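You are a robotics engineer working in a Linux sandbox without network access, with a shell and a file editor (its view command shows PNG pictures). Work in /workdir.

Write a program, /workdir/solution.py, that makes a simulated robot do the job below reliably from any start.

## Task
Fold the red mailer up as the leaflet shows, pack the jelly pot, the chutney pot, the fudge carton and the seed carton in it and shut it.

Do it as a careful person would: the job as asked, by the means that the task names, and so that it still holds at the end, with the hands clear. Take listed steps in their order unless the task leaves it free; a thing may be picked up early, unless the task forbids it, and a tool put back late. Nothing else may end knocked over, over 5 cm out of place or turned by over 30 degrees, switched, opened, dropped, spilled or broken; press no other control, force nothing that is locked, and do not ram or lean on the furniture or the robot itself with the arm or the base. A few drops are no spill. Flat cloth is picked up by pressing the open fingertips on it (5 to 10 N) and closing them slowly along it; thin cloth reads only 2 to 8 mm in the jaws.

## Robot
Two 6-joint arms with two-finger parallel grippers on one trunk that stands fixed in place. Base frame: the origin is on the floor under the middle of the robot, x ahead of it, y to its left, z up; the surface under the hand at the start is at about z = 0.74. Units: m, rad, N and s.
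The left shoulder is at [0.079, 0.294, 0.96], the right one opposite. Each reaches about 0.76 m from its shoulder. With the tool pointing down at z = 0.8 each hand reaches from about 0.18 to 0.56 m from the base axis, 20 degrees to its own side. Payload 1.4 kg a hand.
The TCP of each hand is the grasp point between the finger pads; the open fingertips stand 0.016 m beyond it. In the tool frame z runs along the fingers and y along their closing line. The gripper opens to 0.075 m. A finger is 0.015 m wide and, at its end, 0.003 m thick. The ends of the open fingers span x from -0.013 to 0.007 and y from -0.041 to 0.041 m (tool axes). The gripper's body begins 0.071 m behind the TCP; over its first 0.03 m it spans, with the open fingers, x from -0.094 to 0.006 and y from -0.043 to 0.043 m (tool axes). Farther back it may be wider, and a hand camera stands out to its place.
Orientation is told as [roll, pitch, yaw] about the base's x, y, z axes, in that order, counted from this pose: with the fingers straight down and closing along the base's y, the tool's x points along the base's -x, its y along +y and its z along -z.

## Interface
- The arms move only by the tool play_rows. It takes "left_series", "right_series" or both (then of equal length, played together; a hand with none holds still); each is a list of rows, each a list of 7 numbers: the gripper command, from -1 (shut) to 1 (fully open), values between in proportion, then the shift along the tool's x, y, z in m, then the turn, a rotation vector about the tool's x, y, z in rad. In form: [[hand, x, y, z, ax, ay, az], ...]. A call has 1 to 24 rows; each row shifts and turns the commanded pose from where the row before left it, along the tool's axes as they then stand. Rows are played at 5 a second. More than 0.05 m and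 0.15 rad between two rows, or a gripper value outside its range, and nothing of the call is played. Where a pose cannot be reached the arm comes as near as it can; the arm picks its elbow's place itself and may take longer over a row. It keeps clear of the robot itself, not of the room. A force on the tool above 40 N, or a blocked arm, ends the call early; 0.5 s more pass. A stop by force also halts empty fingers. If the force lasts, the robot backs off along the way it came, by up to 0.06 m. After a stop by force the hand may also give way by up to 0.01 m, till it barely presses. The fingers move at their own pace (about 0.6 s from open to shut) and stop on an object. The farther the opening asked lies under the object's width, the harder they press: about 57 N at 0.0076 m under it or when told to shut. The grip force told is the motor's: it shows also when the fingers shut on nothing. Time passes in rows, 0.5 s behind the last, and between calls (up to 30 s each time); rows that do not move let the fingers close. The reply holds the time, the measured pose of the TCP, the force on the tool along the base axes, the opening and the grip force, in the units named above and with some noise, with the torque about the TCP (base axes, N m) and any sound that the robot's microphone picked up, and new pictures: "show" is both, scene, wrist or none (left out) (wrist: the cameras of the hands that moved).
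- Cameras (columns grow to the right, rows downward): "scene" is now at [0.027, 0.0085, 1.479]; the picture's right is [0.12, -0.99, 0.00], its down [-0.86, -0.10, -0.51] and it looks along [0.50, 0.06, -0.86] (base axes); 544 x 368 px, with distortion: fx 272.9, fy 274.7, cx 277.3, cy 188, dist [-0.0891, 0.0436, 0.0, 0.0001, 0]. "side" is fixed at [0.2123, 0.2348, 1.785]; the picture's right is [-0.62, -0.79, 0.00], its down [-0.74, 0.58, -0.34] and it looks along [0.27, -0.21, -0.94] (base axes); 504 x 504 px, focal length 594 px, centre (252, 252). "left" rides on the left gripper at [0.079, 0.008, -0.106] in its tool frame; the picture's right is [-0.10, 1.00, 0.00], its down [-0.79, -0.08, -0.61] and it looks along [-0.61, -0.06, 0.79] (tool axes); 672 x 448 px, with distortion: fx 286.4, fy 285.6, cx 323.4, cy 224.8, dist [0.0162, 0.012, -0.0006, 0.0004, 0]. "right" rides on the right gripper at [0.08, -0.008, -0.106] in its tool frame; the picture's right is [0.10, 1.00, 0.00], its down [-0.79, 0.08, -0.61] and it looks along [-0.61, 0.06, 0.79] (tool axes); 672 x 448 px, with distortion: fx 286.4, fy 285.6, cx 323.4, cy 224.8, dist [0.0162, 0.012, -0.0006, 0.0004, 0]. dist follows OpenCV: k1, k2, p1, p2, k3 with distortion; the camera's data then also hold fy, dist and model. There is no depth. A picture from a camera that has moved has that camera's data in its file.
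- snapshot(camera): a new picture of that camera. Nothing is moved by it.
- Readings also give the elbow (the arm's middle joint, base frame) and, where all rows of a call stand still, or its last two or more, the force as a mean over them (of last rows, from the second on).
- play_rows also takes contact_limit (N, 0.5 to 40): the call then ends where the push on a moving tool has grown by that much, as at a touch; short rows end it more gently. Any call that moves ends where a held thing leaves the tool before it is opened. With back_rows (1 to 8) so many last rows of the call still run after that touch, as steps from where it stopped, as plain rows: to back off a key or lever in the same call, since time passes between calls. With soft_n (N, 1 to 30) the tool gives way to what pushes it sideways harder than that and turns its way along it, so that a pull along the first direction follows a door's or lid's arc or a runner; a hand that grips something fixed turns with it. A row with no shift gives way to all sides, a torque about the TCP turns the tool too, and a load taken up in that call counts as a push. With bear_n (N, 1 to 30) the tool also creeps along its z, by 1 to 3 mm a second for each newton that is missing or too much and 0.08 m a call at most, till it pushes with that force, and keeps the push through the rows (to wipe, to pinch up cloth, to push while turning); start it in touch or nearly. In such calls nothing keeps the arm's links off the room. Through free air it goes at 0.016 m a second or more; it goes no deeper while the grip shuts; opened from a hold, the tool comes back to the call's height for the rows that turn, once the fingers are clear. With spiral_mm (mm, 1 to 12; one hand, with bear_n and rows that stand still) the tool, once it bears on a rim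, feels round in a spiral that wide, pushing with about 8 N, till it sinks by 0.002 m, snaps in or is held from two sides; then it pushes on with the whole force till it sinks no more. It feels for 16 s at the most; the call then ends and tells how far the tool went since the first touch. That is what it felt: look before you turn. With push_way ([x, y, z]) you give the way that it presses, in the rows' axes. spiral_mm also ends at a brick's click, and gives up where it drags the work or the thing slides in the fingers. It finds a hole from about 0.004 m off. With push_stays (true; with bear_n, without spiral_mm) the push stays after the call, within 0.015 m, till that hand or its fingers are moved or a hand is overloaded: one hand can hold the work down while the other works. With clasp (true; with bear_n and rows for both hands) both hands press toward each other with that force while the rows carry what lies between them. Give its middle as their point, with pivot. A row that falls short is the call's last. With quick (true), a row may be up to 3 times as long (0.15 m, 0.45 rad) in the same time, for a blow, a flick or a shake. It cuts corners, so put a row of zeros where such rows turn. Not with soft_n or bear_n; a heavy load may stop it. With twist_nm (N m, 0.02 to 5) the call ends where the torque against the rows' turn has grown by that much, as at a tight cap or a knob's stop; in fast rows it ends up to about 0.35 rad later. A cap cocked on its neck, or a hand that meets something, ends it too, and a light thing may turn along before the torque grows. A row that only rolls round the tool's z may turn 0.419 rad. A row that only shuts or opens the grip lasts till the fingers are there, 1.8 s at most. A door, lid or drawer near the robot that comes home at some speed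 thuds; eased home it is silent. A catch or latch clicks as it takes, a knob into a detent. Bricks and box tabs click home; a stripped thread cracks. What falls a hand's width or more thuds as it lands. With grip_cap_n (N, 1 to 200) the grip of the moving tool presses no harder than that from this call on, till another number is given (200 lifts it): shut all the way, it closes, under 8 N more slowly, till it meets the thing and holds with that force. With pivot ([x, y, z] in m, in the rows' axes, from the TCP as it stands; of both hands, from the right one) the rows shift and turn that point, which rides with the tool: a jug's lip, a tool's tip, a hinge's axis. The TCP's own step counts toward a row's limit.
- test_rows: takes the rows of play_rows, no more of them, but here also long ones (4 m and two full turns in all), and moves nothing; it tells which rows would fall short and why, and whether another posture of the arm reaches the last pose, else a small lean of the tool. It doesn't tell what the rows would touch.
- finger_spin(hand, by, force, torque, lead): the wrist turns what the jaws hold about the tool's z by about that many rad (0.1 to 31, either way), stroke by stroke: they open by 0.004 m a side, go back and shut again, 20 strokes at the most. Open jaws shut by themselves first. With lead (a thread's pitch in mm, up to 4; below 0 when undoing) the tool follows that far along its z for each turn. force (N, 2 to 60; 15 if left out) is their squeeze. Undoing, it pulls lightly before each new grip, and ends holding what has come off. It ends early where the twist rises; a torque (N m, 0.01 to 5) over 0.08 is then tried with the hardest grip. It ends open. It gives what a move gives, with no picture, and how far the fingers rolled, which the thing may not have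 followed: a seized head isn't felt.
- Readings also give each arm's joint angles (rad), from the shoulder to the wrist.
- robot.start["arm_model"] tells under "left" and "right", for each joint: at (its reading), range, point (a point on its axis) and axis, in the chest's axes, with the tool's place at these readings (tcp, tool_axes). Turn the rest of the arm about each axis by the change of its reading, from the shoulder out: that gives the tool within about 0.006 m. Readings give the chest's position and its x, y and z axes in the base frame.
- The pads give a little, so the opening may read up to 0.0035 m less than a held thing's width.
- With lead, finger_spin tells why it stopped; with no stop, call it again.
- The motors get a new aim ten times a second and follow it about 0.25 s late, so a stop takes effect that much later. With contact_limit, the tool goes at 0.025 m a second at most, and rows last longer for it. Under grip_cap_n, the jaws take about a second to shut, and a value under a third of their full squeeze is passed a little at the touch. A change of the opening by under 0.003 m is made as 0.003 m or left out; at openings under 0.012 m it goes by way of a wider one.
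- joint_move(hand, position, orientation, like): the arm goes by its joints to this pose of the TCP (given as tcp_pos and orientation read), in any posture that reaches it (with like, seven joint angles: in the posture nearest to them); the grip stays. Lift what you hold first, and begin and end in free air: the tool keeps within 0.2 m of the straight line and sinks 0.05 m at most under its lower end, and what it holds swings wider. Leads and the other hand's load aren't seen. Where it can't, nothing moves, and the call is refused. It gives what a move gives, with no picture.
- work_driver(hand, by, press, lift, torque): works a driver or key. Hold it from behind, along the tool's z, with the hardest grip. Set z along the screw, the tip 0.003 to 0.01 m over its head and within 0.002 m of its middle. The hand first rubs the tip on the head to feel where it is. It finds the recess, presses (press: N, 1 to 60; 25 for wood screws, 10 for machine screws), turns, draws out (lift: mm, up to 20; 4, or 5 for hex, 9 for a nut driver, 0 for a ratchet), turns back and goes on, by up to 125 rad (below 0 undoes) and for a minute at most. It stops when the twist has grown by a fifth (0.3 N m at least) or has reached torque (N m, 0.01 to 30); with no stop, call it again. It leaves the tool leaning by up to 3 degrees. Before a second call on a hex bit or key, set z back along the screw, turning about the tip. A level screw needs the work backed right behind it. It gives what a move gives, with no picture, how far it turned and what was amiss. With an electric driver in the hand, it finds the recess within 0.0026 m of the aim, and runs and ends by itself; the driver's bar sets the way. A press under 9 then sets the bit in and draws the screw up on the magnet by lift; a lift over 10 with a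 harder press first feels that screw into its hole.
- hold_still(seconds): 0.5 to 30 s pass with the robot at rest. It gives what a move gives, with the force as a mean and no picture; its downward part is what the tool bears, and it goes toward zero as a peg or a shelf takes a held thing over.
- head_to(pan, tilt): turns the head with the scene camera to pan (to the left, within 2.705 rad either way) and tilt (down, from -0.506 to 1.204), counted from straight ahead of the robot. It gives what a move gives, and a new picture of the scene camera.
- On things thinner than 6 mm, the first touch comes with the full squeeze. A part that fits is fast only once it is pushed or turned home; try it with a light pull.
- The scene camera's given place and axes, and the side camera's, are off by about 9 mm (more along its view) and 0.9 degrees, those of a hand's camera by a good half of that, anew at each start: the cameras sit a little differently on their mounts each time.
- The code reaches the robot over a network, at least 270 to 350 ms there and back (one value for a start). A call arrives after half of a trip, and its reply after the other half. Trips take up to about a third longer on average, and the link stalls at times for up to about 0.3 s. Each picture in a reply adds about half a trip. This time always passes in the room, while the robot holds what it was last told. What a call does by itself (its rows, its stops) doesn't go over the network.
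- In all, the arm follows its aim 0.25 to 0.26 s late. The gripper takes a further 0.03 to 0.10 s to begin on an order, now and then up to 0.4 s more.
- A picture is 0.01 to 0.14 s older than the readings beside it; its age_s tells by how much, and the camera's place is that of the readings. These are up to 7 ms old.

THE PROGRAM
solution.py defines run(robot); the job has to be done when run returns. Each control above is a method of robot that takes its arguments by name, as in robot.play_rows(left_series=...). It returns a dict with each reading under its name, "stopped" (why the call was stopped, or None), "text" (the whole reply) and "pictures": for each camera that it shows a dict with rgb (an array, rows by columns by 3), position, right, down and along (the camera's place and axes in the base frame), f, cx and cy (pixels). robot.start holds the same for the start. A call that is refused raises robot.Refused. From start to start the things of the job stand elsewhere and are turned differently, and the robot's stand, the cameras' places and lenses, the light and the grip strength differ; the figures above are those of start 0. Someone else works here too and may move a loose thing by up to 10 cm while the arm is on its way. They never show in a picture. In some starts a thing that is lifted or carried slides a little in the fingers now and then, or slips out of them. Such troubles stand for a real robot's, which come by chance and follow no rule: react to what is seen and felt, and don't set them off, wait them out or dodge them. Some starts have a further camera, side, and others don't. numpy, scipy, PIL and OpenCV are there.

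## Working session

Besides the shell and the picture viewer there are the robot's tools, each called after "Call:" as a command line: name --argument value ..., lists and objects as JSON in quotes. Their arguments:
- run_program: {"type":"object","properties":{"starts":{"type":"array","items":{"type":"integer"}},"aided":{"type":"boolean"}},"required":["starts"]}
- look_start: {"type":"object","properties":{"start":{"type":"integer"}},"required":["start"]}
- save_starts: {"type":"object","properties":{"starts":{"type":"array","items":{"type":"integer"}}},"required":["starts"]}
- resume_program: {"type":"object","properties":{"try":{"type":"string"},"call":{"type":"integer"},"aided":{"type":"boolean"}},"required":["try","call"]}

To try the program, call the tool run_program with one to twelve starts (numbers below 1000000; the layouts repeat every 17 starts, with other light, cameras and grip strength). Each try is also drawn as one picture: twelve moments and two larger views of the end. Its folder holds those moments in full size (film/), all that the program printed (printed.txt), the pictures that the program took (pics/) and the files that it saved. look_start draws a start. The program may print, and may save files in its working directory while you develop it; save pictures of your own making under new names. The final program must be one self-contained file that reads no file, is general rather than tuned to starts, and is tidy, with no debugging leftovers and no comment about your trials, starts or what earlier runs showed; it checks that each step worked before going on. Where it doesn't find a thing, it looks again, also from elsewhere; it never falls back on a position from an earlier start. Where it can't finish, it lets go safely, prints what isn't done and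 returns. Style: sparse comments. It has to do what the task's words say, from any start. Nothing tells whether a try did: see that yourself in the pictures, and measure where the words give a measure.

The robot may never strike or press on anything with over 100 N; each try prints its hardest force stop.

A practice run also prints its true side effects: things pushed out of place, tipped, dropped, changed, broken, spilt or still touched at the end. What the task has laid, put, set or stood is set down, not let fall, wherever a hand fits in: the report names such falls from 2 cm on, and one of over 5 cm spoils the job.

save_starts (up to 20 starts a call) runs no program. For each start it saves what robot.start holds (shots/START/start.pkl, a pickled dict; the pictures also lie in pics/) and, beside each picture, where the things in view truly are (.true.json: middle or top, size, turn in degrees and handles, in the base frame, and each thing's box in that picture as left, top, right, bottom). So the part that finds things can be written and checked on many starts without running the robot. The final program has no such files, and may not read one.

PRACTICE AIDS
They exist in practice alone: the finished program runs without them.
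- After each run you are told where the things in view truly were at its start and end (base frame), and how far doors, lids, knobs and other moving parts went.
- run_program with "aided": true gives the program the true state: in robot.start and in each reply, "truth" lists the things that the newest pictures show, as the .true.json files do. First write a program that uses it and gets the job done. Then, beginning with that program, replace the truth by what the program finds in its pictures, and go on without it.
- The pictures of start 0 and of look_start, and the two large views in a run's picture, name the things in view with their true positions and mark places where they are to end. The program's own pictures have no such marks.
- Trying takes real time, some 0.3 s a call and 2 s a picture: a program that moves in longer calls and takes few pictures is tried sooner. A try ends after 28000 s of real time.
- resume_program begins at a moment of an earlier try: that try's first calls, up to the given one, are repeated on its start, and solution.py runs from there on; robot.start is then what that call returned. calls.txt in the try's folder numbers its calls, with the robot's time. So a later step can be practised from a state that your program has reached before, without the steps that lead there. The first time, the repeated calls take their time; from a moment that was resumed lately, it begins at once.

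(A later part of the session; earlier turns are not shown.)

View /workdir/tmp/m0.png

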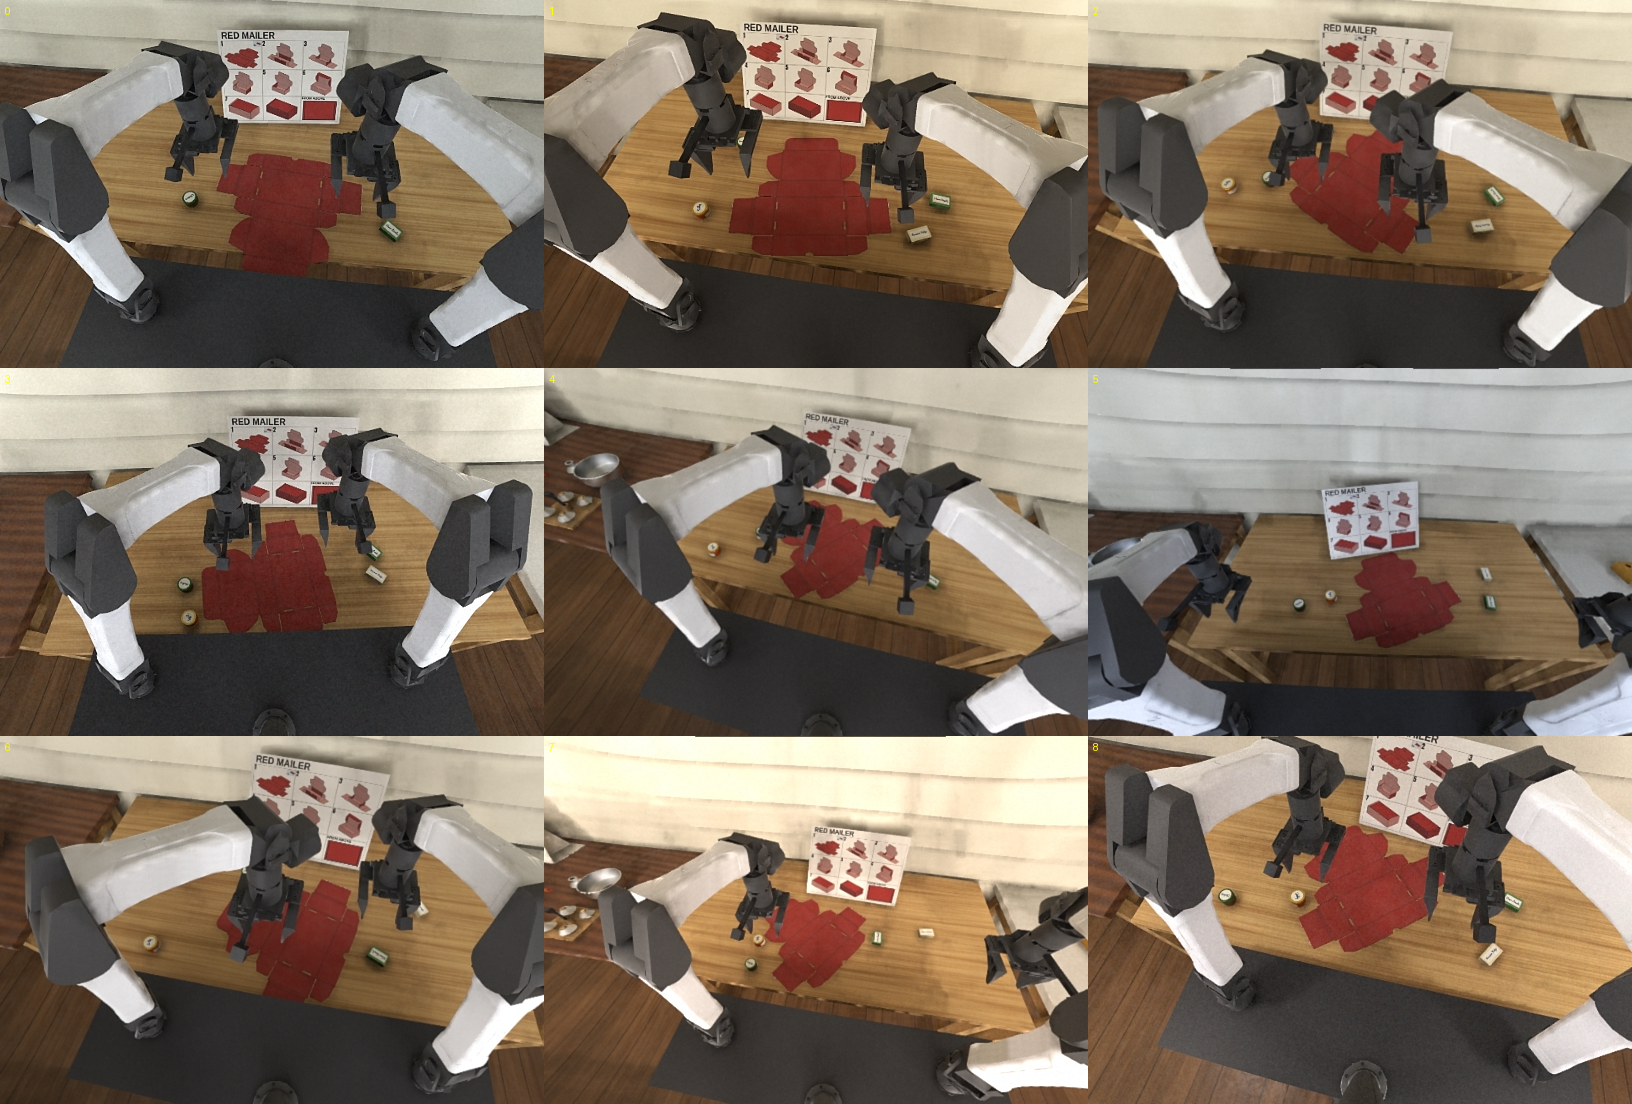

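View /workdir/tmp/m1.png

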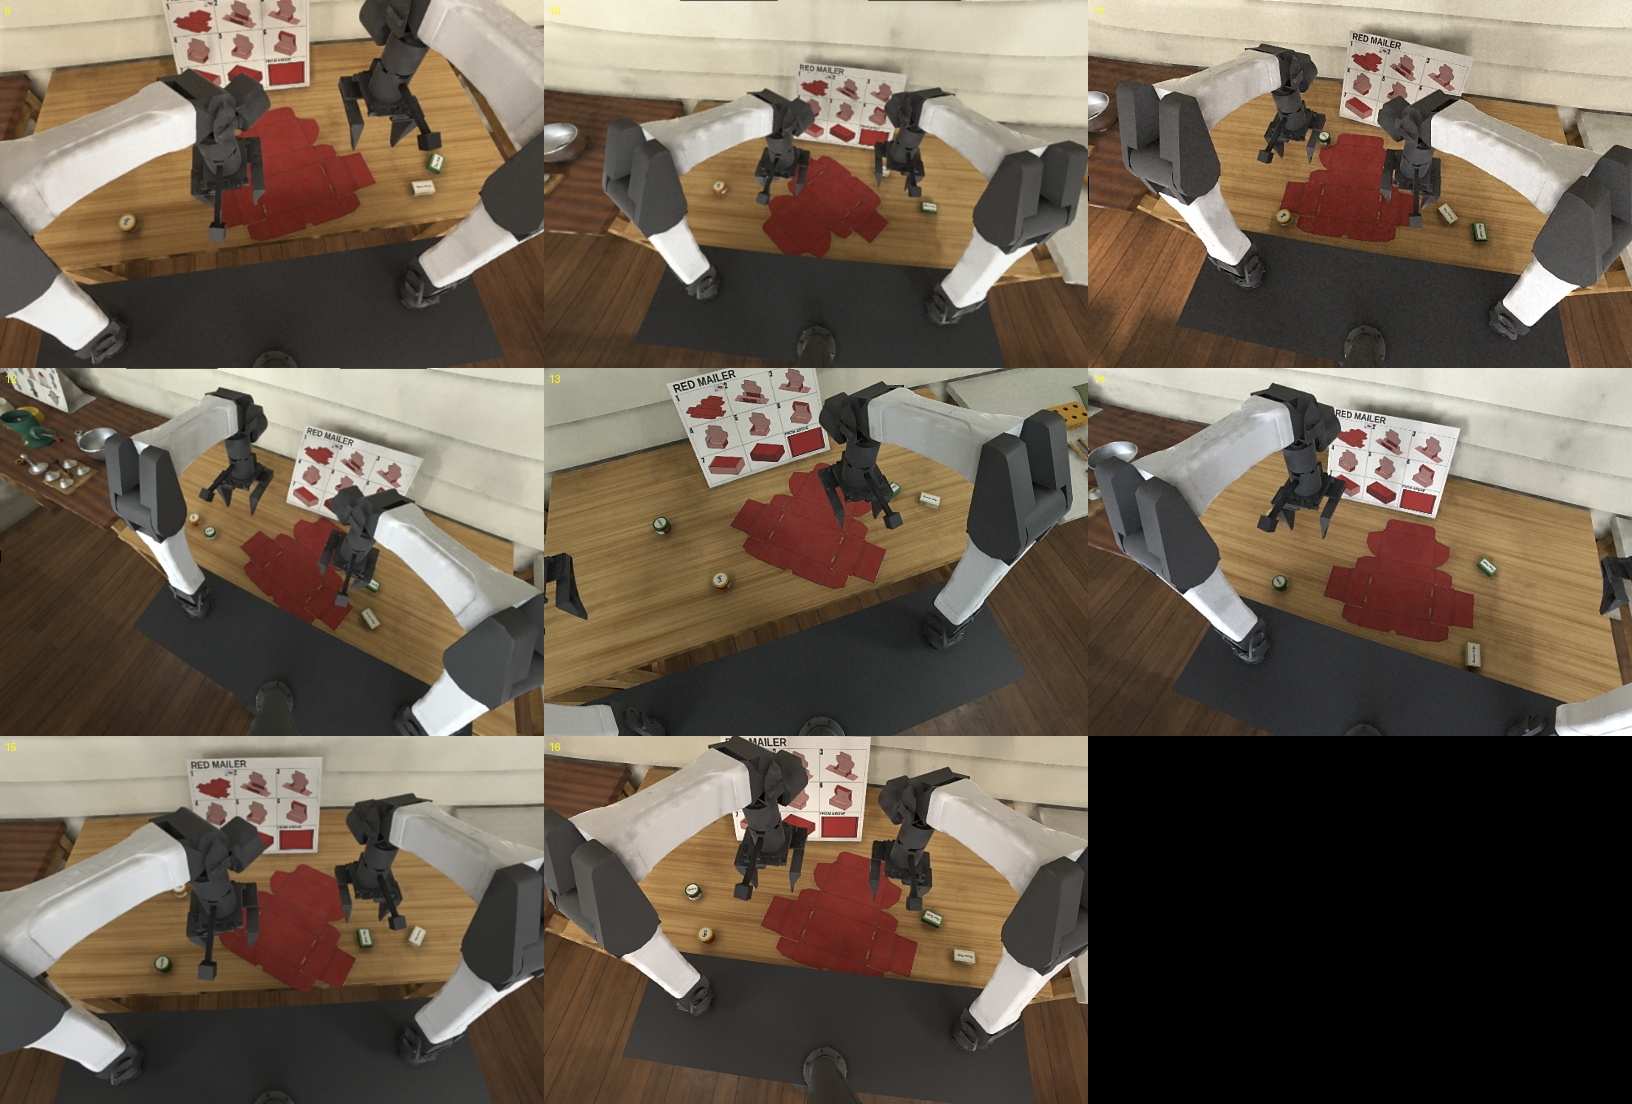

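```bash
cd /workdir; python3 - <<'E'
import json,glob,os,pickle
import numpy as np
from collections import defaultdict
acc=defaultdict(list)
for s in range(17):
    th={}
    for f in glob.glob(f'shots/{s}/pics/*.true.json'):
        for t in json.load(open(f))['things']: th[t['name']]=t
    m=th['red mailer']; c=np.array(m['centre']); a=np.radians(m['yaw'])
    R=np.array([[np.cos(a),np.sin(a),0],[-np.sin(a),np.cos(a),0],[0,0,1]])
    for k,t in th.items():
        if 'pivot' in t:
            acc[k].append(np.r_[R@(np.array(t['centre'])-c),R@(np.array(t['pivot'])-c),R@np.array(t['axis']),R@(np.array(t['handles'][0])-c) if 'handles' in t else [0,0,0],t['shut_open']])
    d=pickle.load(open(f'shots/{s}/start.pkl','rb'))
    print(s,d['left_tcp_pos'],d['left_orientation'],d['right_tcp_pos'],d['right_orientation'],d['chest position'],d['head pan, tilt'],d['pictures']['scene']['position'],d['pictures']['scene']['f'],d['pictures']['scene']['rgb'].shape,d['pictures']['left']['f'],d['pictures']['left']['rgb'].shape, d['arm_model']['left']['point'][0])
np.set_printoptions(precision=4,suppress=True,linewidth=200)
for k,v in acc.items():
    v=np.array(v); m=v.mean(0); print(k,len(v),'c',m[:3],'p',m[3:6],'ax',m[6:9],'h',m[9:12],m[12:], 'sd',v.std(0)[:6].max().round(4))
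E
```

```text
0 [0.3432, 0.1964, 0.9772] [0.007, -0.003, -0.004] [0.3064, -0.1302, 1.0029] [0.005, 0.004, 0.002] [-0.0001, 0.0, 0.9601] [0.115, 1.04] [0.027  0.0085 1.479 ] 272.9 (368, 544, 3) 286.4 (448, 672, 3) [0.06, 0.3, -0.0409]
1 [0.3125, 0.2396, 1.021] [-0.007, 0.0, -0.002] [0.3233, -0.081, 0.9533] [0.008, -0.002, 0.003] [0.0001, 0.0, 0.9601] [0.15, 1.035] [0.0271 0.011  1.4793] 289.1 (368, 544, 3) 286.4 (448, 672, 3) [0.06, 0.3, -0.0409]
2 [0.3544, 0.1757, 0.9524] [0.003, -0.005, -0.002] [0.2681, -0.0546, 0.976] [0.002, -0.003, 0.0] [-0.0, 0.0001, 0.96] [0.082, 1.03] [0.0281 0.0061 1.4797] 277.0 (368, 544, 3) 286.4 (448, 672, 3) [0.06, 0.3, -0.0409]
3 [0.3241, 0.0759, 0.9544] [-0.011, -0.001, -0.005] [0.3523, -0.1768, 0.9533] [0.009, -0.002, 0.0] [-0.0001, 0.0001, 0.9601] [-0.01, 1.075] [ 2.4900e-02 -8.0000e-04  1.4765e+00] 257.5 (368, 544, 3) 286.4 (448, 672, 3) [0.06, 0.3, -0.0409]
4 [0.2931, 0.1606, 1.0099] [0.002, -0.004, -0.002] [0.2669, -0.0728, 1.0156] [0.009, -0.019, 0.002] [-0.0001, -0.0001, 0.9602] [0.237, 1.025] [0.0267 0.0176 1.4803] 239.5 (368, 544, 3) 286.4 (448, 672, 3) [0.06, 0.3, -0.0409]
5 [0.2984, 0.3977, 0.9514] [0.007, 0.009, 0.002] [0.2523, -0.5957, 0.9548] [-0.014, 0.001, -0.002] [-0.0001, 0.0, 0.9601] [0.028, 0.834] [0.0415 0.0025 1.4956] 219.5 (368, 544, 3) 286.4 (448, 672, 3) [0.06, 0.3, -0.0409]
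6 [0.2566, 0.0881, 0.9901] [0.005, 0.009, -0.005] [0.3594, -0.1625, 0.9534] [0.009, -0.002, 0.0] [-0.0001, 0.0, 0.9601] [0.168, 1.072] [0.0241 0.0118 1.4767] 275.1 (368, 544, 3) 286.4 (448, 672, 3) [0.06, 0.3, -0.0409]
7 [0.3211, 0.2307, 0.995] [0.005, -0.002, 0.0] [0.282, -0.4324, 0.9728] [-0.012, 0.003, -0.002] [-0.0, 0.0, 0.9599] [0.192, 0.953] [0.0325 0.0153 1.4858] 213.8 (368, 544, 3) 286.4 (448, 672, 3) [0.06, 0.3, -0.0409]
8 [0.3336, 0.214, 0.9525] [0.004, -0.01, 0.0] [0.2579, -0.0858, 1.0211] [0.007, 0.002, 0.0] [0.0002, 0.0, 0.96] [0.239, 1.129] [0.0187 0.0157 1.4727] 285.8 (368, 544, 3) 286.4 (448, 672, 3) [0.06, 0.3, -0.0409]
9 [0.2678, 0.0486, 0.9534] [-0.009, 0.003, -0.005] [0.3149, -0.2365, 1.029] [0.006, 0.002, 0.0] [-0.0, -0.0001, 0.9601] [-0.147, 1.117] [ 0.0209 -0.0099  1.4735] 294.4 (368, 544, 3) 286.4 (448, 672, 3) [0.06, 0.3, -0.0409]
10 [0.3077, 0.1268, 0.9535] [-0.009, -0.002, -0.003] [0.3543, -0.1722, 0.9532] [0.009, 0.0, 0.0] [0.0, 0.0001, 0.9598] [0.093, 1.03] [0.0281 0.0068 1.4799] 221.4 (368, 544, 3) 286.4 (448, 672, 3) [0.06, 0.3, -0.0409]
11 [0.3514, 0.2486, 0.9516] [0.009, -0.002, 0.002] [0.2677, -0.0468, 0.952] [0.009, 0.002, 0.004] [-0.0, 0.0001, 0.9601] [0.141, 1.073] [0.0243 0.0101 1.4766] 248.5 (368, 544, 3) 286.4 (448, 672, 3) [0.06, 0.3, -0.0409]
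12 [0.3222, 0.3058, 1.0055] [-0.011, -0.003, -0.009] [0.273, -0.0174, 0.9521] [0.0, -0.007, 0.003] [0.0002, 0.0002, 0.9601] [0.471, 1.079] [0.0169 0.032  1.4762] 226.9 (368, 544, 3) 286.4 (448, 672, 3) [0.06, 0.3, -0.0409]
13 [0.299, 0.4017, 0.9514] [0.009, 0.005, 0.003] [0.3282, -0.2166, 0.953] [0.007, 0.005, 0.001] [0.0001, 0.0, 0.9602] [-0.339, 1.101] [ 0.0189 -0.0229  1.4747] 297.6 (368, 544, 3) 286.4 (448, 672, 3) [0.06, 0.3, -0.0409]
14 [0.3084, 0.2444, 1.0226] [-0.009, 0.0, 0.0] [0.3618, -0.4711, 0.9486] [-0.014, -0.009, -0.004] [0.0, -0.0001, 0.9599] [0.302, 1.03] [0.0249 0.022  1.4797] 259.4 (368, 544, 3) 286.4 (448, 672, 3) [0.06, 0.3, -0.0409]
15 [0.2597, 0.0836, 0.9956] [0.012, 0.001, -0.002] [0.3286, -0.2184, 0.9521] [0.009, -0.004, 0.0] [0.0, -0.0, 0.9601] [-0.07, 1.063] [ 0.0257 -0.005   1.4773] 278.2 (368, 544, 3) 286.4 (448, 672, 3) [0.06, 0.3, -0.0409]
16 [0.2967, 0.1518, 0.9952] [-0.005, 0.002, 0.0] [0.3188, -0.098, 0.9535] [0.008, -0.005, 0.002] [-0.0001, -0.0, 0.96] [0.108, 1.169] [0.0195 0.007  1.4635] 277.0 (368, 544, 3) 286.4 (448, 672, 3) [0.06, 0.3, -0.0409]
red mailer right back ear 9 c [0.1261 0.0868 0.    ] p [0.1    0.0887 0.    ] ax [-0.0003 -1.0012  0.    ] h [0.147 0.083 0.   ] [90.  0.] sd 0.0006
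red mailer right lid wing 6 c [0.1134 0.1759 0.    ] p [0.092 0.173 0.   ] ax [ 0.0003 -1.0013  0.    ] h [0.133  0.1884 0.    ] [90.  0.] sd 0.001
red mailer left lid wing 7 c [-0.113   0.1759  0.    ] p [-0.0915  0.1732  0.    ] ax [0.0015 1.0022 0.    ] h [-0.1325  0.1887  0.    ] [90.  0.] sd 0.0006
red mailer left back ear 10 c [-0.126  0.087  0.   ] p [-0.0998  0.089   0.    ] ax [0.0004 1.0012 0.    ] h [-0.1467  0.0828  0.    ] [90.  0.] sd 0.0007
red mailer right wall top 10 c [ 0.165  -0.0001  0.    ] p [0.1613 0.     0.    ] ax [-0.0003 -1.0009  0.    ] h [0. 0. 0.] [90.  0.] sd 0.0007
red mailer right inner wall 11 c [0.1967 0.0002 0.    ] p [0.1681 0.0002 0.    ] ax [ 0.0001 -1.0013  0.    ] h [0.2173 0.0001 0.    ] [90.  0.] sd 0.001
red mailer right outer wall 10 c [0.1327 0.0002 0.    ] p [0.1035 0.0002 0.    ] ax [-0.001  -1.0005  0.    ] h [0. 0. 0.] [90.  0.] sd 0.0006
red mailer back wall 13 c [0.0002 0.0883 0.    ] p [0.0002 0.0591 0.    ] ax [ 1.0014 -0.0005  0.    ] h [0. 0. 0.] [90.  0.] sd 0.0006
red mailer lid 8 c [0.0004 0.1747 0.    ] p [0.0003 0.1172 0.    ] ax [ 1.0014 -0.0004  0.    ] h [0. 0. 0.] [90.  0.] sd 0.0007
red mailer left wall top 13 c [-0.1648  0.0003  0.    ] p [-0.1612  0.0002  0.    ] ax [0.0002 1.0015 0.    ] h [0. 0. 0.] [90.  0.] sd 0.001
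red mailer right front ear 13 c [ 0.1262 -0.0866  0.    ] p [ 0.1002 -0.0886  0.    ] ax [ 0.0004 -1.001   0.    ] h [ 0.147  -0.0827  0.    ] [90.  0.] sd 0.0006
red mailer front wall 12 c [ 0.0002 -0.0877  0.    ] p [ 0.0001 -0.0591  0.    ] ax [-1.0007  0.0006  0.    ] h [0. 0. 0.] [90.  0.] sd 0.0006
red mailer left outer wall 13 c [-0.1324 -0.      0.    ] p [-0.103 -0.     0.   ] ax [-0.0006  1.0011  0.    ] h [0. 0. 0.] [90.  0.] sd 0.0007
red mailer left front ear 13 c [-0.1259 -0.0868  0.    ] p [-0.0997 -0.0887  0.    ] ax [-0.0016  1.0016  0.    ] h [-0.1469 -0.0827  0.    ] [90.  0.] sd 0.0008
red mailer left inner wall 12 c [-0.1967  0.0001  0.    ] p [-0.168  0.     0.   ] ax [-0.0004  1.0014  0.    ] h [-0.2174  0.0003  0.    ] [90.  0.] sd 0.0009
red mailer tuck flap 3 c [0.     0.2576 0.    ] p [-0.0002  0.2318  0.    ] ax [1.0008 0.0018 0.    ] h [-0.      0.2748  0.    ] [90.  0.] sd 0.001
```

```bash
cd /workdir; mkdir -p src
cat > solution.py <<'E'
import numpy as np, time
from scipy.spatial.transform import Rotation as Rot
R0=np.diag([-1.,1,-1])
def pose(r,h):
    return np.array(r[h+'_tcp_pos']), Rot.from_euler('xyz',r[h+'_orientation']).as_matrix()@R0
def rows(p0,Ra,p1,Rb,g,step=0.03):
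    rv=Rot.from_matrix(Ra.T@Rb).as_rotvec()
    n=int(max(1,np.ceil(np.linalg.norm(p1-p0)/step),np.ceil(np.linalg.norm(rv)/0.12)))
    out=[];R=Ra
    for i in range(n):
        out.append([g,*(R.T@(p1-p0)/n),*(rv/n)]); R=R@Rot.from_rotvec(rv/n).as_matrix()
    return [[float(x) for x in r] for r in out]
def O(r,p,y): return Rot.from_euler('xyz',[r,p,y]).as_matrix()@R0
def run(robot):
    s=robot.start
    print([k for k in dir(robot) if not k.startswith('_')])
    print(s.keys())
    cur={h:pose(s,h) for h in('left','right')}
    def go(h,p,R,g=1,**kw):
        t=time.time()
        r=robot.play_rows(**{h+'_series':rows(*cur[h],np.array(p),R,g)},**kw)
        cur[h]=(np.array(p),R)
        print('cmd',h,p,'got',r[h+'_tcp_pos'],r[h+'_orientation'],r[h+'_contact_force'],r['t'],r['stopped'],'real',time.time()-t)
        return r
    r=go('right',[0.3,-0.4,0.98],O(0,0,0)); print(r['text']); print(r.keys()); print(r.get('truth'))
    r=go('left',[0.3,0.45,0.98],O(0,0,0),show='scene'); print(r['text'])
    for i in range(3):
        r=go('left',[0.3,0.45,0.98],O(0,0,0))
    r=robot.snapshot(camera='side'); print(r['text'])
    r=go('left',[0.36,0.15,0.95],O(0,0.4,0),show='wrist')
    r=go('left',[0.45,0.15,0.87],O(0,0.3,0),show='wrist')
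    r=go('left',[0.5,0.1,0.93],O(0,-0.5,0),show='wrist')
    r=go('left',[0.55,0.08,0.93],O(0,-0.3,0),show='wrist')
    r=go('left',[0.3,0.15,0.95],O(0,0,0))
    print(robot.test_rows(left_series=[[1,-0.4,0,0,0,0,0]]))
    r=go('left',[0.3,0.08,0.9],O(0,0,0))
    r=go('right',[0.3,-0.08,0.95],O(0,-0.6,1.57),show='both')
    r=go('left',[0.3,0.08,0.9],O(0,0,0),g=-1)
    r=go('right',[0.3,-0.08,0.95],O(0,-0.6,1.57),show='both')
    r=go('left',[0.3,0.08,0.9],O(0,0,1.57),g=1)
    r=go('right',[0.3,-0.08,0.95],O(0,-0.6,1.57),show='both')
    r=robot.hold_still(seconds=1); print(r['text'])
E
```

```text
(no output)
```

Call:
run_program --starts '[1]' --aided true

```text
start 1: the program ran to its end; ended at 37 s after 19 calls; force stops 0; side effects: none; picture: runs/002_start1/film.png
truly, at the start (base frame, m): red mailer middle [0.372, 0.095, 0.741], turned -82.0 degrees; jelly pot middle [0.335, 0.402, 0.756], turned 21.0 degrees; red mailer inside top [0.375, 0.096, 0.743], turned -82.0 degrees; chutney pot middle [0.583, 0.347, 0.756], turned 109.0 degrees; fudge carton middle [0.352, -0.206, 0.75], turned -67.0 degrees; seed carton middle [0.467, -0.273, 0.749], turned -97.0 degrees; red mailer right front ear middle [0.304, -0.042, 0.741], turned to -0.0 degrees (shut 90.0, open 0.0); red mailer right wall top middle [0.395, -0.068, 0.741], turned to 0.0 degrees (shut 90.0, open 0.0); red mailer right inner wall middle [0.4, -0.099, 0.741], turned to 0.0 degrees (shut 90.0, open 0.0); red mailer right outer wall middle [0.391, -0.036, 0.741], turned to -0.0 degrees (shut 90.0, open 0.0); red mailer right back ear middle [0.476, -0.017, 0.741], turned to 0.0 degrees (shut 90.0, open 0.0); red mailer front wall middle [0.285, 0.082, 0.741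], turned to 0.0 degrees (shut 90.0, open 0.0); red mailer left wall top middle [0.348, 0.258, 0.741], turned to 0.0 degrees (shut 90.0, open 0.0); red mailer left outer wall middle [0.352, 0.226, 0.741], turned to -0.0 degrees (shut 90.0, open 0.0); red mailer left front ear middle [0.267, 0.207, 0.741], turned to -0.0 degrees (shut 90.0, open 0.0); red mailer left inner wall middle [0.343, 0.29, 0.741], turned to 0.0 degrees (shut 90.0, open 0.0)
truly, at the end (base frame, m): red mailer middle [0.372, 0.095, 0.741], turned -82.0 degrees; jelly pot middle [0.335, 0.402, 0.756], turned 21.0 degrees; red mailer inside top [0.375, 0.096, 0.743], turned -82.0 degrees; chutney pot middle [0.583, 0.347, 0.756], turned 109.0 degrees; fudge carton middle [0.352, -0.206, 0.75], turned -67.0 degrees; seed carton middle [0.467, -0.273, 0.749], turned -97.0 degrees; red mailer left front ear middle [0.267, 0.207, 0.741], turned to -0.0 degrees (shut 90.0, open 0.0); red mailer left outer wall middle [0.352, 0.226, 0.741], turned to -0.0 degrees (shut 90.0, open 0.0); red mailer front wall middle [0.285, 0.082, 0.741], turned to 0.0 degrees (shut 90.0, open 0.0); red mailer left wall top middle [0.348, 0.258, 0.741], turned to 0.0 degrees (shut 90.0, open 0.0); red mailer left inner wall middle [0.343, 0.29, 0.741], turned to 0.0 degrees (shut 90.0, open 0.0); red mailer right front ear middle [0.304, -0.042, 0.741], turned to -0.0 degrees (shut 90.0, open 0.0); red mailer left back ear middle [0.439, 0.232, 0.741], turned to 0.0 degrees (shut 90.0, open 0.0); red mailer right wall top middle [0.395, -0.068, 0.741], turned to 0.0 degrees (shut 90.0, open 0.0); red mailer right inner wall middle [0.4, -0.099, 0.741], turned to 0.0 degrees (shut 90.0, open 0.0); red mailer right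 outer wall middle [0.391, -0.036, 0.741], turned to -0.0 degrees (shut 90.0, open 0.0)
truly, parts that move: red mailer right front ear turns from 90 (shut) to 0 (open) degrees: -0 at the start, -0 to -0 on the way, -0 at the end; red mailer right wall top turns from 90 (shut) to 0 (open) degrees: 0 at the start, 0 to 0 on the way, 0 at the end; red mailer right inner wall turns from 90 (shut) to 0 (open) degrees: 0 at the start, 0 to 0 on the way, 0 at the end; red mailer right outer wall turns from 90 (shut) to 0 (open) degrees: -0 at the start, -0 to -0 on the way, -0 at the end; red mailer right back ear turns from 90 (shut) to 0 (open) degrees: 0 at the start, 0 to 0 on the way, 0 at the end; red mailer front wall turns from 90 (shut) to 0 (open) degrees: 0 at the start, 0 to 0 on the way, 0 at the end; red mailer left wall top turns from 90 (shut) to 0 (open) degrees: 0 at the start, 0 to 0 on the way, 0 at the end; red mailer left outer wall turns from 90 (shut) to 0 (open) degrees: -0 at the start, -0 to -0 on the way, -0 at the end
13, 0.087, 0.741], 'now': 0.0, 'shut_open': [90.0, 0.0]}, {'name': 'red mailer back wall', 'centre': [0.459, 0.108, 0.741], 'moves': 'turns', 'axis': [0.15, -0.99, 0.0], 'pivot': [0.43, 0.104, 0.741], 'now': -0.0, 'shut_open': [90.0, 0.0]}, {'name': 'red mailer left lid wing', 'centre': [0.529, 0.233, 0.741], 'handles': [[0.538, 0.254, 0.741]], 'moves': 'turns', 'axis': [0.99, 0.15, 0.0], 'pivot': [0.529, 0.211, 0.741], 'now': 0.0, 'shut_open': [90.0, 0.0]}, {'name': 'red mailer right front ear', 'centre': [0.304, -0.042, 0.741], 'handles': [[0.311, -0.062, 0.741]], 'moves': 'turns', 'axis': [-0.99, -0.15, 0.0], 'pivot': [0.298, -0.017, 0.741], 'now': -0.0, 'shut_open': [90.0, 0.0]}, {'name': 'red mailer lid', 'centre': [0.544, 0.121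, 0.741], 'moves': 'turns', 'axis': [0.15, -0.99, 0.0], 'pivot': [0.487, 0.112, 0.741], 'now': -0.0, 'shut_open': [90.0, 0.0]}], 'pictures': {}}
cmd left [0.3, 0.08, 0.9] got [0.2891, 0.1707, 0.9043] [-0.012, -0.134, -0.003] [-0.2, 1.1, 1.3] 22.7 None real 0.7478973865509033
cmd right [0.3, -0.08, 0.95] got [0.2968, -0.0828, 0.9487] [0.012, -0.586, 1.552] [-3.0, -1.6, -1.8] 26.4 None real 5.255037784576416
cmd left [0.3, 0.08, 0.9] got [0.2889, 0.1709, 0.9026] [-0.007, -0.133, 0.0] [-0.2, 0.5, 0.9] 28.2 None real 1.219827651977539
cmd right [0.3, -0.08, 0.95] got [0.2967, -0.0826, 0.9488] [0.012, -0.586, 1.553] [-1.5, -2.2, -1.6] 29.2 None real 1.5339086055755615
cmd left [0.3, 0.08, 0.9] got [0.2906, 0.1714, 0.9007] [-0.125, 0.0, 1.567] [2.8, -1.0, 0.4] 33.2 None real 2.3431408405303955
cmd right [0.3, -0.08, 0.95] got [0.2974, -0.0821, 0.9489] [0.009, -0.588, 1.555] [-1.5, 0.6, -0.4] 34.3 None real 1.6518714427947998
t: 36.5
left_tcp_pos: [0.2904, 0.1714, 0.9006]
left_orientation: [-0.125, 0.0, 1.567]
left_contact_force: [2.9, 0.2, 0.3]
left_mean force: [2.39, -0.62, 0.79]
left_moment: [0.02, -0.02, 0.02]
left_finger_gap: 0.0751
left_finger_force: 0.1
left_joint angles: [0.382, -0.157, 0.0, 2.297, 0.885, 1.618, 1.946]
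left_elbow: [0.04, 0.3082, 1.2212]
right_tcp_pos: [0.2974, -0.082, 0.949]
right_orientation: [0.009, -0.588, 1.555]
right_contact_force: [-1.3, -0.8, -0.5]
right_mean force: [-1.23, -1.06, -0.42]
right_moment: [-0.06, 0.06, 0.0]
right_finger_gap: 0.0751
right_finger_force: 0.1
right_joint angles: [0.599, -0.026, 0.0, 2.007, 0.799, 1.094, -0.871]
right_elbow: [0.071, -0.2919, 1.224]
chest position: [0.0001, 0.0, 0.9601]
chest axes: [[1.0, 0.0, 0.0], [0.0, 1.0, 0.0], [0.0, 0.0, 1.0]]
head pan, tilt: [0.15, 1.035]
```

```bash
cd /workdir; ls -R runs/002_start1 | head -70; cut -c1-420 runs/002_start1/printed.txt | grep -v -E '^(left_|right_|chest|head)' | head -50; cut -c1-200 runs/002_start1/calls.txt
```

```text
runs/002_start1:
calls.txt
film
film.png
pics
printed.txt
solution.py

runs/002_start1/film:
00_0s.png
01_5s.png
02_5s.png
03_12s.png
04_18s.png
05_18s.png
06_26s.png
07_26s.png
08_29s.png
09_34s.png
10_34s.png
11_37s.png

runs/002_start1/pics:
000_left.json
000_left.png
000_right.json
000_right.png
000_scene.json
000_scene.png
000_side.json
000_side.png
002_scene.json
002_scene.png
006_side.json
006_side.png
007_left.json
007_left.png
009_left.json
009_left.png
010_left.json
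010_left.png
011_left.json
011_left.png
016_right.json
016_right.png
016_scene.json
016_scene.png
018_right.json
018_right.png
018_scene.json
018_scene.png
020_right.json
020_right.png
020_scene.json
020_scene.png
['Refused', 'start']
dict_keys(['stopped', 'text', 't', 'left_tcp_pos', 'left_orientation', 'left_contact_force', 'left_moment', 'left_finger_gap', 'left_finger_force', 'left_joint angles', 'left_elbow', 'right_tcp_pos', 'right_orientation', 'right_contact_force', 'right_moment', 'right_finger_gap', 'right_finger_force', 'right_joint angles', 'right_elbow', 'chest position', 'chest axes', 'head pan, tilt', 'truth', 'pictures', 'arm_model
cmd right [0.3, -0.4, 0.98] got [0.2992, -0.3998, 0.979] [-0.007, -0.004, -0.005] [-2.8, 1.5, -1.5] 2.9 None real 1.5401034355163574
t: 2.9
right joints allow a turn about the tool's z of: [2.443, -1.745]
dict_keys(['stopped', 'text', 't', 'left_tcp_pos', 'left_orientation', 'left_contact_force', 'left_moment', 'left_finger_gap', 'left_finger_force', 'left_joint angles', 'left_elbow', 'right_tcp_pos', 'right_orientation', 'right_contact_force', 'right_moment', 'right_finger_gap', 'right_finger_force', 'right_joint angles', 'right_elbow', "right joints allow a turn about the tool's z of", 'chest position', 'chest axes'
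[{'name': 'red mailer', 'centre': [0.372, 0.095, 0.741], 'size': [0.206, 0.118, 0.003], 'yaw': -82.0, 'tilt': 0, 'foot_top_z': [0.74, 0.743]}, {'name': 'jelly pot', 'centre': [0.335, 0.402, 0.756], 'size': [0.044, 0.044, 0.032], 'yaw': 21.0, 'tilt': 0, 'foot_top_z': [0.74, 0.772]}, {'name': 'red mailer inside', 'top': [0.375, 0.096, 0.743], 'size': [0.162, 0.091], 'yaw': -82.0}, {'name': 'chutney pot', 'centre': [0.5
cmd left [0.3, 0.45, 0.98] got [0.2964, 0.4469, 0.9809] [0.002, 0.005, 0.003] [-3.1, -1.7, -1.8] 5.5 None real 1.8087289333343506
t: 5.5
left joints allow a turn about the tool's z of: [1.571, -2.618]
cmd left [0.3, 0.45, 0.98] got [0.2965, 0.447, 0.9807] [0.002, 0.005, 0.005] [-2.7, -1.9, -1.3] 6.7 None real 0.6612644195556641
cmd left [0.3, 0.45, 0.98] got [0.2966, 0.4471, 0.9807] [0.002, 0.005, 0.005] [-1.5, -2.2, -1.9] 7.8 None real 0.562039852142334
cmd left [0.3, 0.45, 0.98] got [0.2966, 0.4471, 0.9807] [0.002, 0.005, 0.005] [-2.6, -1.0, -0.3] 9.0 None real 0.5875556468963623
taken
cmd left [0.36, 0.15, 0.95] got [0.3417, 0.2414, 0.9582] [-0.003, 0.264, -0.005] [-4.2, 1.4, -0.7] 12.0 None real 2.0508522987365723
cmd left [0.45, 0.15, 0.87] got [0.4401, 0.2394, 0.8927] [-0.005, 0.171, 0.003] [-3.0, 0.6, -0.8] 14.1 None real 1.9829859733581543
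cmd left [0.5, 0.1, 0.93] got [0.4826, 0.1904, 0.9514] [-0.005, -0.618, 0.0] [5.8, -2.4, 0.7] 16.6 None real 2.0496296882629395
cmd left [0.55, 0.08, 0.93] got [0.531, 0.1708, 0.9636] [0.002, -0.436, -0.004] [-7.7, 1.9, -2.3] 18.0 None real 1.5055766105651855
cmd left [0.3, 0.15, 0.95] got [0.2845, 0.2405, 0.9501] [-0.002, -0.134, 0.0] [1.6, -1.1, 1.3] 20.9 None real 1.5456392765045166
{'stopped': None, 'text': 'left hand would fall short: row 1 (row 1: joint 4 at its end (1 is at the shoulder); short by 0.18 m and 0.0 rad; no clear posture reaches the last pose from here)', 'left hand would fall short': 'row 1 (row 1: joint 4 at its end (1 is at the shoulder); short by 0.18 m and 0.0 rad; no clear posture reaches the last pose from here)', 'truth': [{'name': 'red mailer', 'centre': [0.372, 0.095, 
cmd left [0.3, 0.08, 0.9] got [0.2891, 0.1707, 0.9043] [-0.012, -0.134, -0.003] [-0.2, 1.1, 1.3] 22.7 None real 0.7478973865509033
cmd right [0.3, -0.08, 0.95] got [0.2968, -0.0828, 0.9487] [0.012, -0.586, 1.552] [-3.0, -1.6, -1.8] 26.4 None real 5.255037784576416
cmd left [0.3, 0.08, 0.9] got [0.2889, 0.1709, 0.9026] [-0.007, -0.133, 0.0] [-0.2, 0.5, 0.9] 28.2 None real 1.219827651977539
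cmd right [0.3, -0.08, 0.95] got [0.2967, -0.0826, 0.9488] [0.012, -0.586, 1.553] [-1.5, -2.2, -1.6] 29.2 None real 1.5339086055755615
cmd left [0.3, 0.08, 0.9] got [0.2906, 0.1714, 0.9007] [-0.125, 0.0, 1.567] [2.8, -1.0, 0.4] 33.2 None real 2.3431408405303955
cmd right [0.3, -0.08, 0.95] got [0.2974, -0.0821, 0.9489] [0.009, -0.588, 1.555] [-1.5, 0.6, -0.4] 34.3 None real 1.6518714427947998
t: 36.5
1 2.9 s play_rows
2 5.5 s play_rows
3 6.7 s play_rows
4 7.8 s play_rows
5 9.0 s play_rows
6 9.4 s snapshot
7 12.0 s play_rows
8 14.1 s play_rows
9 16.6 s play_rows
10 18.0 s play_rows
11 20.9 s play_rows
12 21.2 s test_rows
13 22.7 s play_rows
14 26.4 s play_rows
15 28.2 s play_rows
16 29.2 s play_rows
17 33.2 s play_rows
18 34.3 s play_rows
19 36.5 s hold_still
```

```bash
cd /workdir; cat > mont.py <<'E'
import sys
from PIL import Image, ImageDraw
# mont.py out cols scale files...   (file may have :x0,y0,x1,y1 crop and/or @r rotate 180)
out,cols,sc=sys.argv[1],int(sys.argv[2]),float(sys.argv[3])
ims=[]
for f in sys.argv[4:]:
    rot=f.endswith('@r'); f=f[:-2] if rot else f
    n,*c=f.split(':')
    im=Image.open(n).convert('RGB')
    if c: im=im.crop(tuple(int(x) for x in c[0].split(',')))
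    if rot: im=im.rotate(180)
    im=im.resize((int(im.width*sc),int(im.height*sc)),Image.LANCZOS)
    ImageDraw.Draw(im).text((3,3),n.split('/')[-1],fill='yellow'); ims.append(im)
w=max(i.width for i in ims);h=max(i.height for i in ims)
W=Image.new('RGB',(w*cols,h*((len(ims)+cols-1)//cols)))
for k,i in enumerate(ims): W.paste(i,((k%cols)*w,(k//cols)*h))
W.save(out)
E
P=runs/002_start1/pics; python3 mont.py tmp/a.png 2 1.0 $P/010_left.png@r $P/011_left.png@r $P/016_right.png $P/020_right.png; python3 mont.py tmp/b.png 1 3 $P/002_scene.png
```

```text
(no output)
```

View /workdir/tmp/a.png

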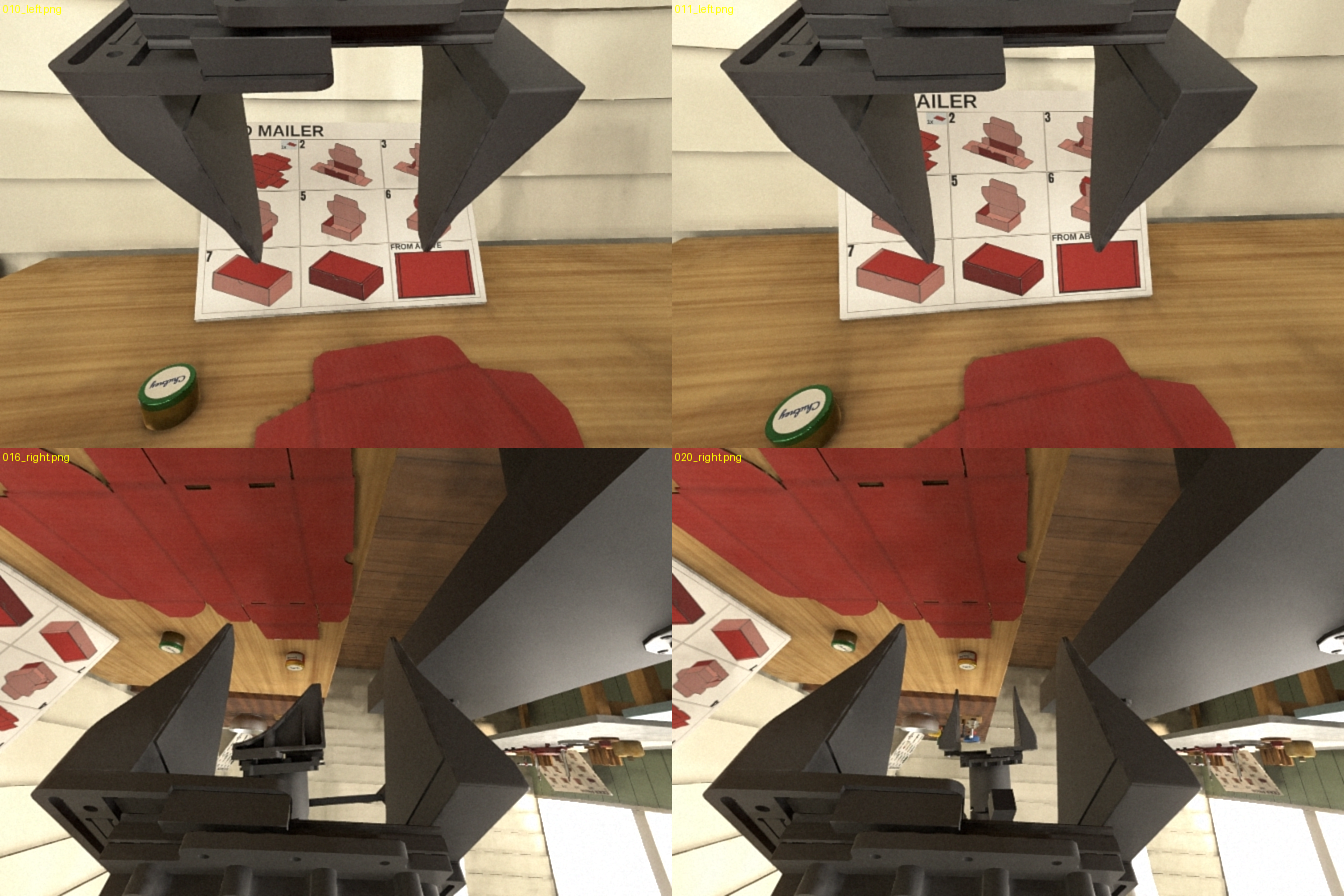

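```bash
cd /workdir; P=runs/002_start1/pics; python3 mont.py tmp/a.png 2 3.6 $P/016_right.png:215,220,405,390@r $P/020_right.png:215,220,405,390@r;  python3 mont.py tmp/b.png 1 4 shots/0/pics/000_side.png:0,10,240,260
```

```text
(no output)
```

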